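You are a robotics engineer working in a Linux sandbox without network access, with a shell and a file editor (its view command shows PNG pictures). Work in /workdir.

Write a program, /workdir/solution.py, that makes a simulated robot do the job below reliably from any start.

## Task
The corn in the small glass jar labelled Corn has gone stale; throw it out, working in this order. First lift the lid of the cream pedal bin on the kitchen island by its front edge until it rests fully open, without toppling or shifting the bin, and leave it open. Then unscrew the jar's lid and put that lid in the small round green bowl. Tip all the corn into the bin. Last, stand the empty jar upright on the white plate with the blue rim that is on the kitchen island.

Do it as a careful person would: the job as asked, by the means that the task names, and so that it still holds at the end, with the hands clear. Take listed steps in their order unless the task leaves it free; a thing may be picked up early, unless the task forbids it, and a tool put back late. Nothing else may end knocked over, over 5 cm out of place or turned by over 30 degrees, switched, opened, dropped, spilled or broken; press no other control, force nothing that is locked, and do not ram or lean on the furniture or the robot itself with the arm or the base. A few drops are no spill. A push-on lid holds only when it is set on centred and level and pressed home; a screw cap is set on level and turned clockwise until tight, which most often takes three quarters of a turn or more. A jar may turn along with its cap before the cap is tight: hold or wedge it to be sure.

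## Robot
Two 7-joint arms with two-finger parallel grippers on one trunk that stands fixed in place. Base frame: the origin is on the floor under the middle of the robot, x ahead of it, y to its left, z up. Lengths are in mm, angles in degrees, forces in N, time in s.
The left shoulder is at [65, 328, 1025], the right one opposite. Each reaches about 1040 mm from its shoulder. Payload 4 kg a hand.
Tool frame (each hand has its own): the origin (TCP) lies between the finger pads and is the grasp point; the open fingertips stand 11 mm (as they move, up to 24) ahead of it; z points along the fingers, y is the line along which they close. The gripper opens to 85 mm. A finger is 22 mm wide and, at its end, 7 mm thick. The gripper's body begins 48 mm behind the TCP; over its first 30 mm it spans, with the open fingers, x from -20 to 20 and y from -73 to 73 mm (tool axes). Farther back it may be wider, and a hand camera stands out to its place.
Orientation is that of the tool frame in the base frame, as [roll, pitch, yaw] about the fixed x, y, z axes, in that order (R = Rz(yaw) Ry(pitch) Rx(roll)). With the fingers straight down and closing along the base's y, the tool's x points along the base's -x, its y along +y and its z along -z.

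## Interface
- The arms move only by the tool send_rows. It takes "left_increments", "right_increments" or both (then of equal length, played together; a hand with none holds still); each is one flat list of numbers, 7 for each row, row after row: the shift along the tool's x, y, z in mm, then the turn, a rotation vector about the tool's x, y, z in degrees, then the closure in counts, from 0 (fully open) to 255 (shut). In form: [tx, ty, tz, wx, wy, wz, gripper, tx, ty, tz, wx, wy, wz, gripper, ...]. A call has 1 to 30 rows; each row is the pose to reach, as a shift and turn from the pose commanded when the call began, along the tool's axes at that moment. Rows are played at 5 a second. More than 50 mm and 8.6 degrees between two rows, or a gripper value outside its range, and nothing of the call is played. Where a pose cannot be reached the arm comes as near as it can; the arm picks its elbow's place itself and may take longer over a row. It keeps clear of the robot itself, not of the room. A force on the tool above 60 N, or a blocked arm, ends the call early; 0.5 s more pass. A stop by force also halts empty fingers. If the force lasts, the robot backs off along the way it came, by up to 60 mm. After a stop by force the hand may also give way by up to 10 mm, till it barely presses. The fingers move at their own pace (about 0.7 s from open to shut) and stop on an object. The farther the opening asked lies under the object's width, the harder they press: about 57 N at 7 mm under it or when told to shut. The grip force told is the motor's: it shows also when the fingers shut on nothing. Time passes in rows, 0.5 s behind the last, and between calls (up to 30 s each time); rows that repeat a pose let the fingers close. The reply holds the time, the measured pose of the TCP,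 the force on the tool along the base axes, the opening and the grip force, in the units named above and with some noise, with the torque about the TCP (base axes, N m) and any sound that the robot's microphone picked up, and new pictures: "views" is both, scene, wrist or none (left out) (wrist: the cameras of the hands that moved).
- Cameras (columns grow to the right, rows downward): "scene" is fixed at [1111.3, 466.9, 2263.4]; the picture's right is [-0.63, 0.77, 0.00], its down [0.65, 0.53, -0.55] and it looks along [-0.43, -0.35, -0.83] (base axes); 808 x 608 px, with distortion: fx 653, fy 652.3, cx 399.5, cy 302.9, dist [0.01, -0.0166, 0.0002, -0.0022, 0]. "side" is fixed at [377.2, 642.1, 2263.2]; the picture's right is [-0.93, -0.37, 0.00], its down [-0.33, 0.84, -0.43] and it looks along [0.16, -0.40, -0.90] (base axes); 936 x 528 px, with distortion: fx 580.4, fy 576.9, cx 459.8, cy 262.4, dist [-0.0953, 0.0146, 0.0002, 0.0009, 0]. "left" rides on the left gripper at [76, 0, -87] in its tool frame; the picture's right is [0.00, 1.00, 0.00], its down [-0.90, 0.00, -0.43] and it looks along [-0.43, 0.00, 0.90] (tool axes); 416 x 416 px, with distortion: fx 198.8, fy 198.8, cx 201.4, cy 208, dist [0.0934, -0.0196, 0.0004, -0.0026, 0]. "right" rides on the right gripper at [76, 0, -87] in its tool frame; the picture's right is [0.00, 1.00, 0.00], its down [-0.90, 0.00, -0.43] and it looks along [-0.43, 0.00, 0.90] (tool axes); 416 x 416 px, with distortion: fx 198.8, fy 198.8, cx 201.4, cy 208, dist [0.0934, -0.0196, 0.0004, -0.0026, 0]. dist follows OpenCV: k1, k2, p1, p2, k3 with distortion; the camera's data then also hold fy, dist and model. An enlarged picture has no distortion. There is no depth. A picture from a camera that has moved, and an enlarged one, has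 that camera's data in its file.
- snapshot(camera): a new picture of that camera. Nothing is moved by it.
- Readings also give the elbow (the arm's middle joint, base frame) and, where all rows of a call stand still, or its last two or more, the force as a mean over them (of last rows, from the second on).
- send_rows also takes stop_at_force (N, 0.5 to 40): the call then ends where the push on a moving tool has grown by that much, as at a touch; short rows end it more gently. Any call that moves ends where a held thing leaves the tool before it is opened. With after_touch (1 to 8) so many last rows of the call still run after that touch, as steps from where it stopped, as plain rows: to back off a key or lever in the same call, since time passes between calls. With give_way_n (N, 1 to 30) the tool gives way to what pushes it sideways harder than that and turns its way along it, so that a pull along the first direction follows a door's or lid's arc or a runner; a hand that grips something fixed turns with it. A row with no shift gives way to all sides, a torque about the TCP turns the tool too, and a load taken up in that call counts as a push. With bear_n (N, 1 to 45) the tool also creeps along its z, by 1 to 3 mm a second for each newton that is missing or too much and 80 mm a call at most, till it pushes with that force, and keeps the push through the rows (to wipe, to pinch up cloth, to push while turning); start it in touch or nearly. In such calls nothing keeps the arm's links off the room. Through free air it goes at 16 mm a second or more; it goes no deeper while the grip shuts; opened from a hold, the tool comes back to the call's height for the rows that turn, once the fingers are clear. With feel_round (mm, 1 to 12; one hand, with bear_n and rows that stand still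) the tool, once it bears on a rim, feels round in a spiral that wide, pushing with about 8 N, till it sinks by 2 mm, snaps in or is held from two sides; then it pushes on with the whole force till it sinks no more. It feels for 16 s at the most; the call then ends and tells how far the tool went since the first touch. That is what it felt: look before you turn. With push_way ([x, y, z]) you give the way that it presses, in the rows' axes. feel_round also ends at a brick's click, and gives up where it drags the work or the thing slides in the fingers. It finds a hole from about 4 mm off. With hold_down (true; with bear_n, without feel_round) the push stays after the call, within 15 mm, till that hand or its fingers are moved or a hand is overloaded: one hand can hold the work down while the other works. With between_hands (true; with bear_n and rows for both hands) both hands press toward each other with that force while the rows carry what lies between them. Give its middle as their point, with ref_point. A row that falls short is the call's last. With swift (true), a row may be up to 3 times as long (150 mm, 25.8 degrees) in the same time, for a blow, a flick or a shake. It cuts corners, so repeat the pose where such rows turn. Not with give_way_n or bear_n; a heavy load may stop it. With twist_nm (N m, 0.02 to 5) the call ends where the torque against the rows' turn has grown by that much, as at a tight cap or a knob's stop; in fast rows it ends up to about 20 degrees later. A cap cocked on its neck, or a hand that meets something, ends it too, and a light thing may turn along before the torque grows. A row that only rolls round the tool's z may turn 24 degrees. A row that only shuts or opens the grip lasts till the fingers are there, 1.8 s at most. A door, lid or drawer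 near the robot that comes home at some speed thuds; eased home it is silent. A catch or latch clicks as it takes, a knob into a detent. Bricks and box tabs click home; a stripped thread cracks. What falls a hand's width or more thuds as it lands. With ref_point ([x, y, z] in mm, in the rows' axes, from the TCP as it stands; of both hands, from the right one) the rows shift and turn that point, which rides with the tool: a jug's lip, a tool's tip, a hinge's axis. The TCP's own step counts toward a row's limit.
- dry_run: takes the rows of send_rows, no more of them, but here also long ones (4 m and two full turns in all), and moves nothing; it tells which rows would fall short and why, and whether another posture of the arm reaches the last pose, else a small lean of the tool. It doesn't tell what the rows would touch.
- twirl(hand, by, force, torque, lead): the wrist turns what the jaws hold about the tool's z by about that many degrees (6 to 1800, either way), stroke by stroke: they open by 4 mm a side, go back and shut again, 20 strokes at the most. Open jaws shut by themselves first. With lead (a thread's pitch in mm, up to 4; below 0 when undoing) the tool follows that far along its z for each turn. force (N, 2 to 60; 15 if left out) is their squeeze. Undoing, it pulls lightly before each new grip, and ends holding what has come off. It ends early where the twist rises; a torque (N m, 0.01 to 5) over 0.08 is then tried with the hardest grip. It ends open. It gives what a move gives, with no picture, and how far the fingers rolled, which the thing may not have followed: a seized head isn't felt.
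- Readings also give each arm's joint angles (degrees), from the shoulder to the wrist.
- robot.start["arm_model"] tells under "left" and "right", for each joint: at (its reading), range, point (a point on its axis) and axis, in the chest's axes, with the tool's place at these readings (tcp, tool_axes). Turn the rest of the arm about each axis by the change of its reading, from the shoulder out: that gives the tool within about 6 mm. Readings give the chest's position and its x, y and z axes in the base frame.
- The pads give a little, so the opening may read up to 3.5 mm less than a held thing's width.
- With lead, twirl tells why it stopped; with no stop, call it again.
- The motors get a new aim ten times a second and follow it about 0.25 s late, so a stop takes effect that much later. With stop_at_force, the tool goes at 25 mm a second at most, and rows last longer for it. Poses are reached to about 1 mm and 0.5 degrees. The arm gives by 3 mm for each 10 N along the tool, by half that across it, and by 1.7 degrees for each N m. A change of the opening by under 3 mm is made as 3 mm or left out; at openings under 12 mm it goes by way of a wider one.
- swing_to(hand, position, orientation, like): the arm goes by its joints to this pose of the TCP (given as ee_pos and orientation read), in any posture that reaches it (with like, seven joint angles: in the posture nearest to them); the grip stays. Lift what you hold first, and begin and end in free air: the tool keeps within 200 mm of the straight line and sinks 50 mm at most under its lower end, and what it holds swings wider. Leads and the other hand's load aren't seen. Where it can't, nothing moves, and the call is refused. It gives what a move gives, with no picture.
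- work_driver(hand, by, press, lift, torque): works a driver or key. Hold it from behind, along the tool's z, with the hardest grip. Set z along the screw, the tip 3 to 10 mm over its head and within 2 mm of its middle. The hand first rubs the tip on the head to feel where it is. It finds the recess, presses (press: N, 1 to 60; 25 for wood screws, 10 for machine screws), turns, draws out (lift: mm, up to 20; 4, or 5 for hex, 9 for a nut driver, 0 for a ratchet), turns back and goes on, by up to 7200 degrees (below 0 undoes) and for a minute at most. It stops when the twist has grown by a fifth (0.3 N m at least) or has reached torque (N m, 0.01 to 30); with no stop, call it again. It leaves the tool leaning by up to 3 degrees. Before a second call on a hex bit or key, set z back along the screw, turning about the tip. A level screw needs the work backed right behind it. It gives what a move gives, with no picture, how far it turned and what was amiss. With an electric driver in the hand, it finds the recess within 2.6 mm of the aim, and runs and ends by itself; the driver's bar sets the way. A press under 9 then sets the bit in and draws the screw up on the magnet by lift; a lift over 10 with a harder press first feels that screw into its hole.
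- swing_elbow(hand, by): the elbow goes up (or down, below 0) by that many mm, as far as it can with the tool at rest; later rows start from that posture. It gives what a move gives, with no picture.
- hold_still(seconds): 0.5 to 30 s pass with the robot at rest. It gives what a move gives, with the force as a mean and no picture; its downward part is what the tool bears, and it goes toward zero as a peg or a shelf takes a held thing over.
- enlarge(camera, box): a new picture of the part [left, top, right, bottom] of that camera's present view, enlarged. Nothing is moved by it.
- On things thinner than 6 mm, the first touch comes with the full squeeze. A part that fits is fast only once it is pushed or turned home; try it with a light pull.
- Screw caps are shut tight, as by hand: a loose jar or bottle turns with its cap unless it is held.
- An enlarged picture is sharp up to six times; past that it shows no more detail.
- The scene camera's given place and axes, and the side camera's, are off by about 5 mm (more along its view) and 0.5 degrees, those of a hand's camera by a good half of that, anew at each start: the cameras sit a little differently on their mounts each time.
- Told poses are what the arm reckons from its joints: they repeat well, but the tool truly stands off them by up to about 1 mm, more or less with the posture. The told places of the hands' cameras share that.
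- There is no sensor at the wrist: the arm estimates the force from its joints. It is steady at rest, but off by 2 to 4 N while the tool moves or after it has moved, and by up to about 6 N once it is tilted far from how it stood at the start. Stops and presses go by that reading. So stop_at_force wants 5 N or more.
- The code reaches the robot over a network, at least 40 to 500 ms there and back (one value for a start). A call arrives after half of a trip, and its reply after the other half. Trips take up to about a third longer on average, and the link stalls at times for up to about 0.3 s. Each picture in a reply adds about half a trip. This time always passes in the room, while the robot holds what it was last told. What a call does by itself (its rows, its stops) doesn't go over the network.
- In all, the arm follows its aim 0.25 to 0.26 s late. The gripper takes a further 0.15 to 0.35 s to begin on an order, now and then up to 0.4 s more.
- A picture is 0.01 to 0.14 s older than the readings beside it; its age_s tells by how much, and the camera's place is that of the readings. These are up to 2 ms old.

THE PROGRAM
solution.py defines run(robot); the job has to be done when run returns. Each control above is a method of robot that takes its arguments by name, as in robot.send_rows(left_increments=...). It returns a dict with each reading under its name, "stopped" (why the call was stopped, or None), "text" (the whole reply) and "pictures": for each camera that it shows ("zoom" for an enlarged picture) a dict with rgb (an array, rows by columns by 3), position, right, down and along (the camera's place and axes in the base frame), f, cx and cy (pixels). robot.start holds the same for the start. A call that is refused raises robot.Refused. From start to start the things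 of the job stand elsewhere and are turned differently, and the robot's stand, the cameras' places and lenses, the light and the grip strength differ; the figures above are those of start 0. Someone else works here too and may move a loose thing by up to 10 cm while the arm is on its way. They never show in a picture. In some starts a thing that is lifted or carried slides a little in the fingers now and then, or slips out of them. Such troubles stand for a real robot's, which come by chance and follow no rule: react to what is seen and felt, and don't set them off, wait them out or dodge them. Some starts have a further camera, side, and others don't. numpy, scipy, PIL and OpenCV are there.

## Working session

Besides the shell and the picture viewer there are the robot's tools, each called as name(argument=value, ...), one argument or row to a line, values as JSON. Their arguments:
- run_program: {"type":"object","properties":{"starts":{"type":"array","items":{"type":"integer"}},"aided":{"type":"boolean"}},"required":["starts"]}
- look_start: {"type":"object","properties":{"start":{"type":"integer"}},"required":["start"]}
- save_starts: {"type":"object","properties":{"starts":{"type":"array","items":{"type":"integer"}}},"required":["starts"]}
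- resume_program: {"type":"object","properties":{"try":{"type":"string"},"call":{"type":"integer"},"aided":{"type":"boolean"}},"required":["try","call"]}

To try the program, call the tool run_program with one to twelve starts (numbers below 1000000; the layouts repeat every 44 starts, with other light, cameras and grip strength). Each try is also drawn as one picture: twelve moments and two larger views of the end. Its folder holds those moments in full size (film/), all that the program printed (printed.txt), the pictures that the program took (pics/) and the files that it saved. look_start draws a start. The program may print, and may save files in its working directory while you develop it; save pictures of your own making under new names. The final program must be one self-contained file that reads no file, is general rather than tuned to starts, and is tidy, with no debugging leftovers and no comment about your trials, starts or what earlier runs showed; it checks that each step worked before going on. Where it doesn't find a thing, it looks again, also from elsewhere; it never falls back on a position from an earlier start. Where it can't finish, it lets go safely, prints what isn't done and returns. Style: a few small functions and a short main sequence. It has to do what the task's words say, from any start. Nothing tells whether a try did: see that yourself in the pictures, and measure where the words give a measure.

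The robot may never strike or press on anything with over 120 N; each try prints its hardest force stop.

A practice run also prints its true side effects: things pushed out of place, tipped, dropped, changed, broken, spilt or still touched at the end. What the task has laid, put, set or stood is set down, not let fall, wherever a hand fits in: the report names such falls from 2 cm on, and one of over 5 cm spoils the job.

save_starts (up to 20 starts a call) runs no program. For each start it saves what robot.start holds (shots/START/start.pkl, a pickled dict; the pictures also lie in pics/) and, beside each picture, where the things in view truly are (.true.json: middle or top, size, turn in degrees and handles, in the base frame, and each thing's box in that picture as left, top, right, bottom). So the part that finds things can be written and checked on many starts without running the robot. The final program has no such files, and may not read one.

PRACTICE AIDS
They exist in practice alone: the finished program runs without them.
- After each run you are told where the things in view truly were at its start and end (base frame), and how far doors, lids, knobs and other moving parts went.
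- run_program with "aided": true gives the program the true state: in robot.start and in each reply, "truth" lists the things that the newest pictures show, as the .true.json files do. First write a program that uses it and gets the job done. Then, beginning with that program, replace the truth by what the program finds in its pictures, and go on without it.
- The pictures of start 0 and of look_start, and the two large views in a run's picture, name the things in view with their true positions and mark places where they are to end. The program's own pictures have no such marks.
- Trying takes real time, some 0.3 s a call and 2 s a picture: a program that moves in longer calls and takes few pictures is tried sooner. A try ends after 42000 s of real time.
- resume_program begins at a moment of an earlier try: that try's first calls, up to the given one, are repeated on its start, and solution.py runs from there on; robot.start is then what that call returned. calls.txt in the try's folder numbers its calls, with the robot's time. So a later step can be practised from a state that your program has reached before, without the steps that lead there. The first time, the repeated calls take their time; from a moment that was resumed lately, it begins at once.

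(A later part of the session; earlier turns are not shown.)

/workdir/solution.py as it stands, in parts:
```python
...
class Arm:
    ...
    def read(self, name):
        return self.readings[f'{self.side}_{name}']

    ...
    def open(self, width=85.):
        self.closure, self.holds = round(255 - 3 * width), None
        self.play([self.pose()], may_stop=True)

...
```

View /workdir/v/ends.png

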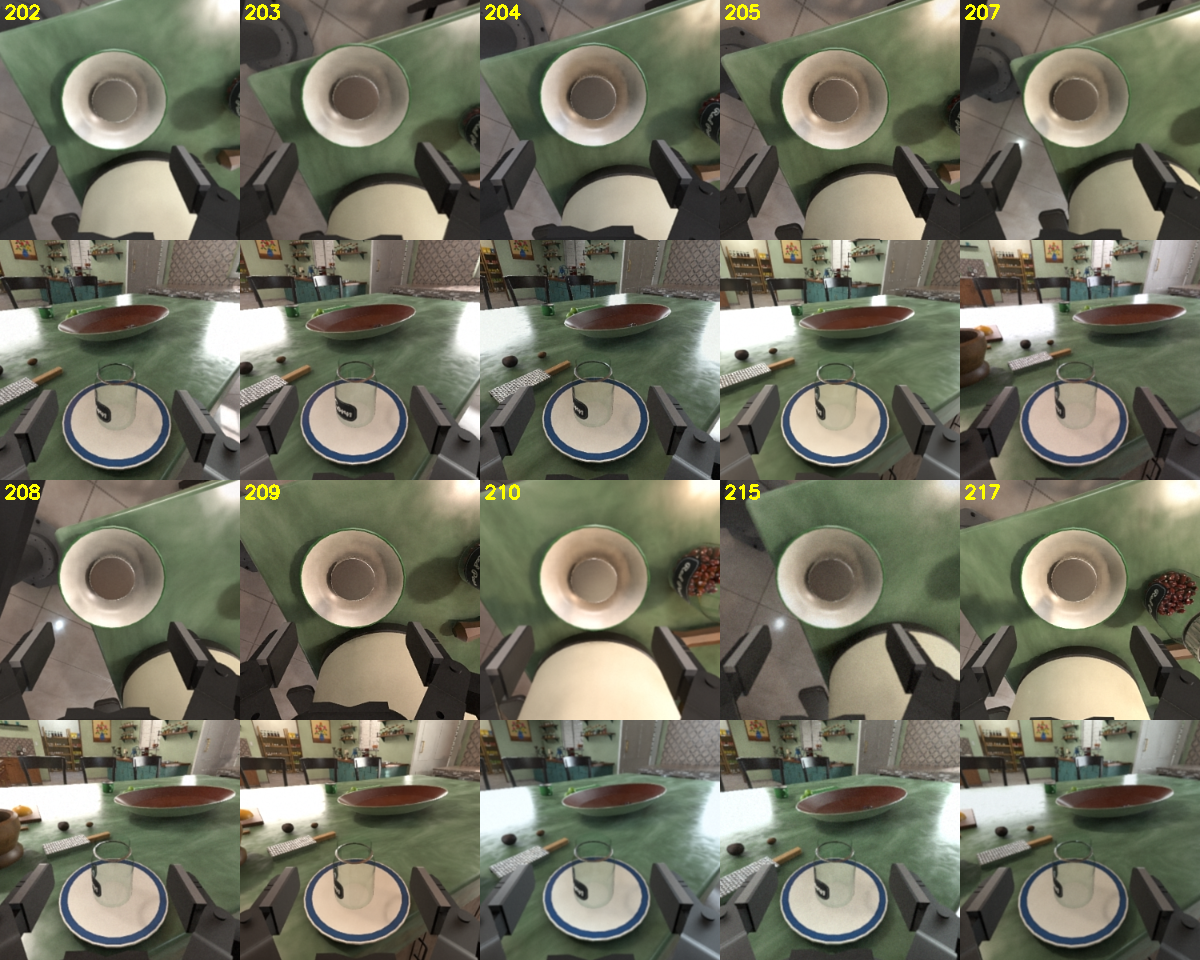

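```bash
cd /workdir && md5sum solution.py final_v4.py && wc -l solution.py && python -c "import ast;ast.parse(open('solution.py').read());print('parses')" && grep -nE "open\(|truth|pickle|imwrite|\.save\(" solution.py; ls; ls -d */ | head -50
```

```text
896d4c79b185715b2d1f5b4470b84c53  solution.py
896d4c79b185715b2d1f5b4470b84c53  final_v4.py
753 solution.py
parses
386:    def open(self, width=85.):
391:        self.open(0)
466:    arm.open(0)
471:    arm.open()
523:    left.open()
543:        right.open()
546:            left.open()
569:        left.open()
605:    arm.open()
623:                left.open(74)
632:            left.open(74)
671:    arm.open()
719:            left.open()
727:        left.open(74)
common.py
dev.py
dev.txt
ex1.py
ex2.py
ex3.py
ex4.py
ex5.py
ex6.py
ex_base.py
final_v3.py
final_v4.py
hooks.py
inhand.py
k2.py
k3.py
k4.py
k5.py
kin.py
lg.py
lib_cam.py
lib_motion.py
lib_see.py
main.py
main_v2.py
mk.py
mp.py
pics
probe172.py
rejected_low_carry.py
rl2.py
rs.py
runlib.py
runs
shots
solution.py
start0
summ.py
summ2.py
t1.py
t10.py
t11.py
t12.py
t13.py
t14.py
t15.py
t16.py
t2.py
t3.py
t30.py
t31.py
t32.py
t33.py
t4.py
t5.py
t6.py
t7.py
t8.py
t9.py
v
pics/
runs/
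shots/
start0/
v/
```

View /workdir/v/ends.png

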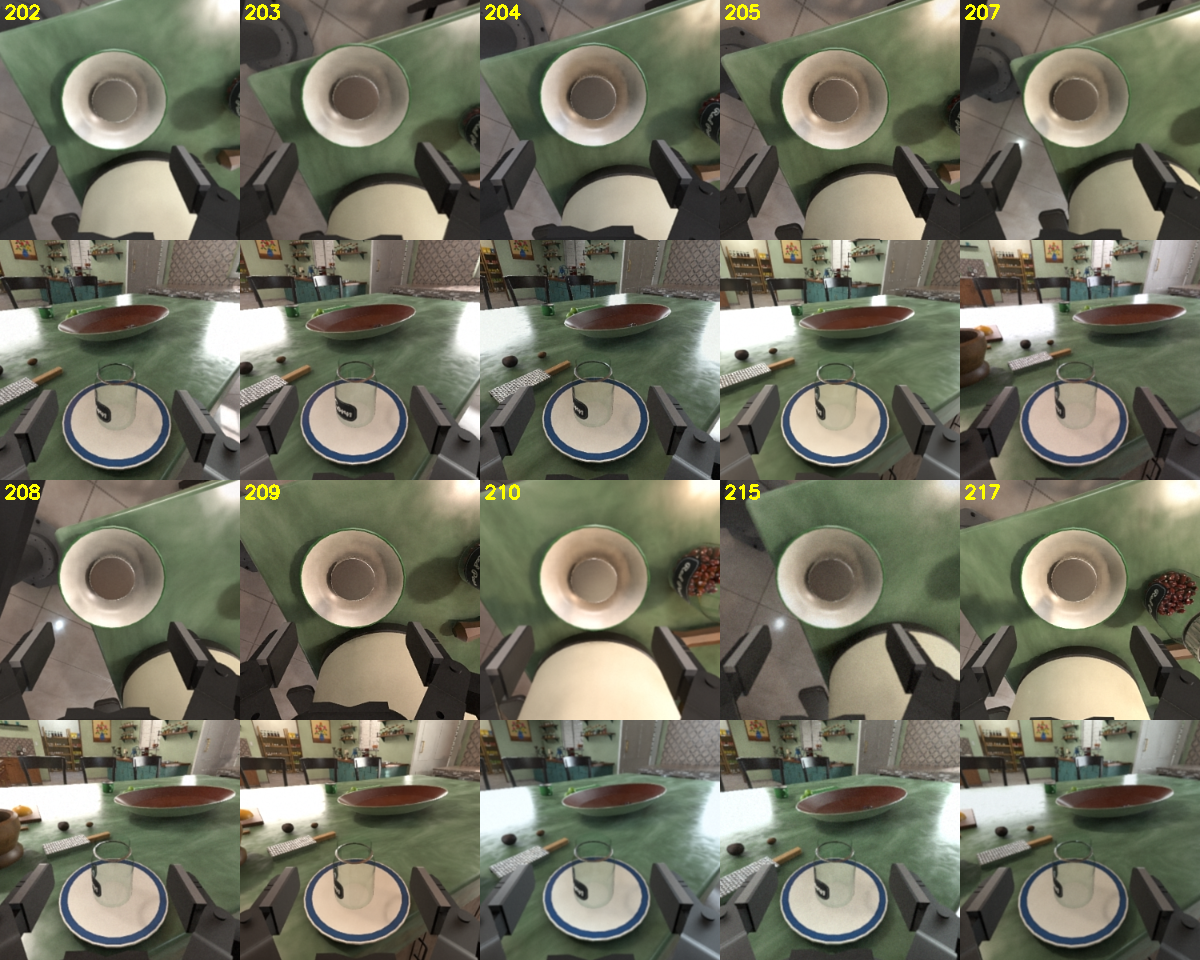

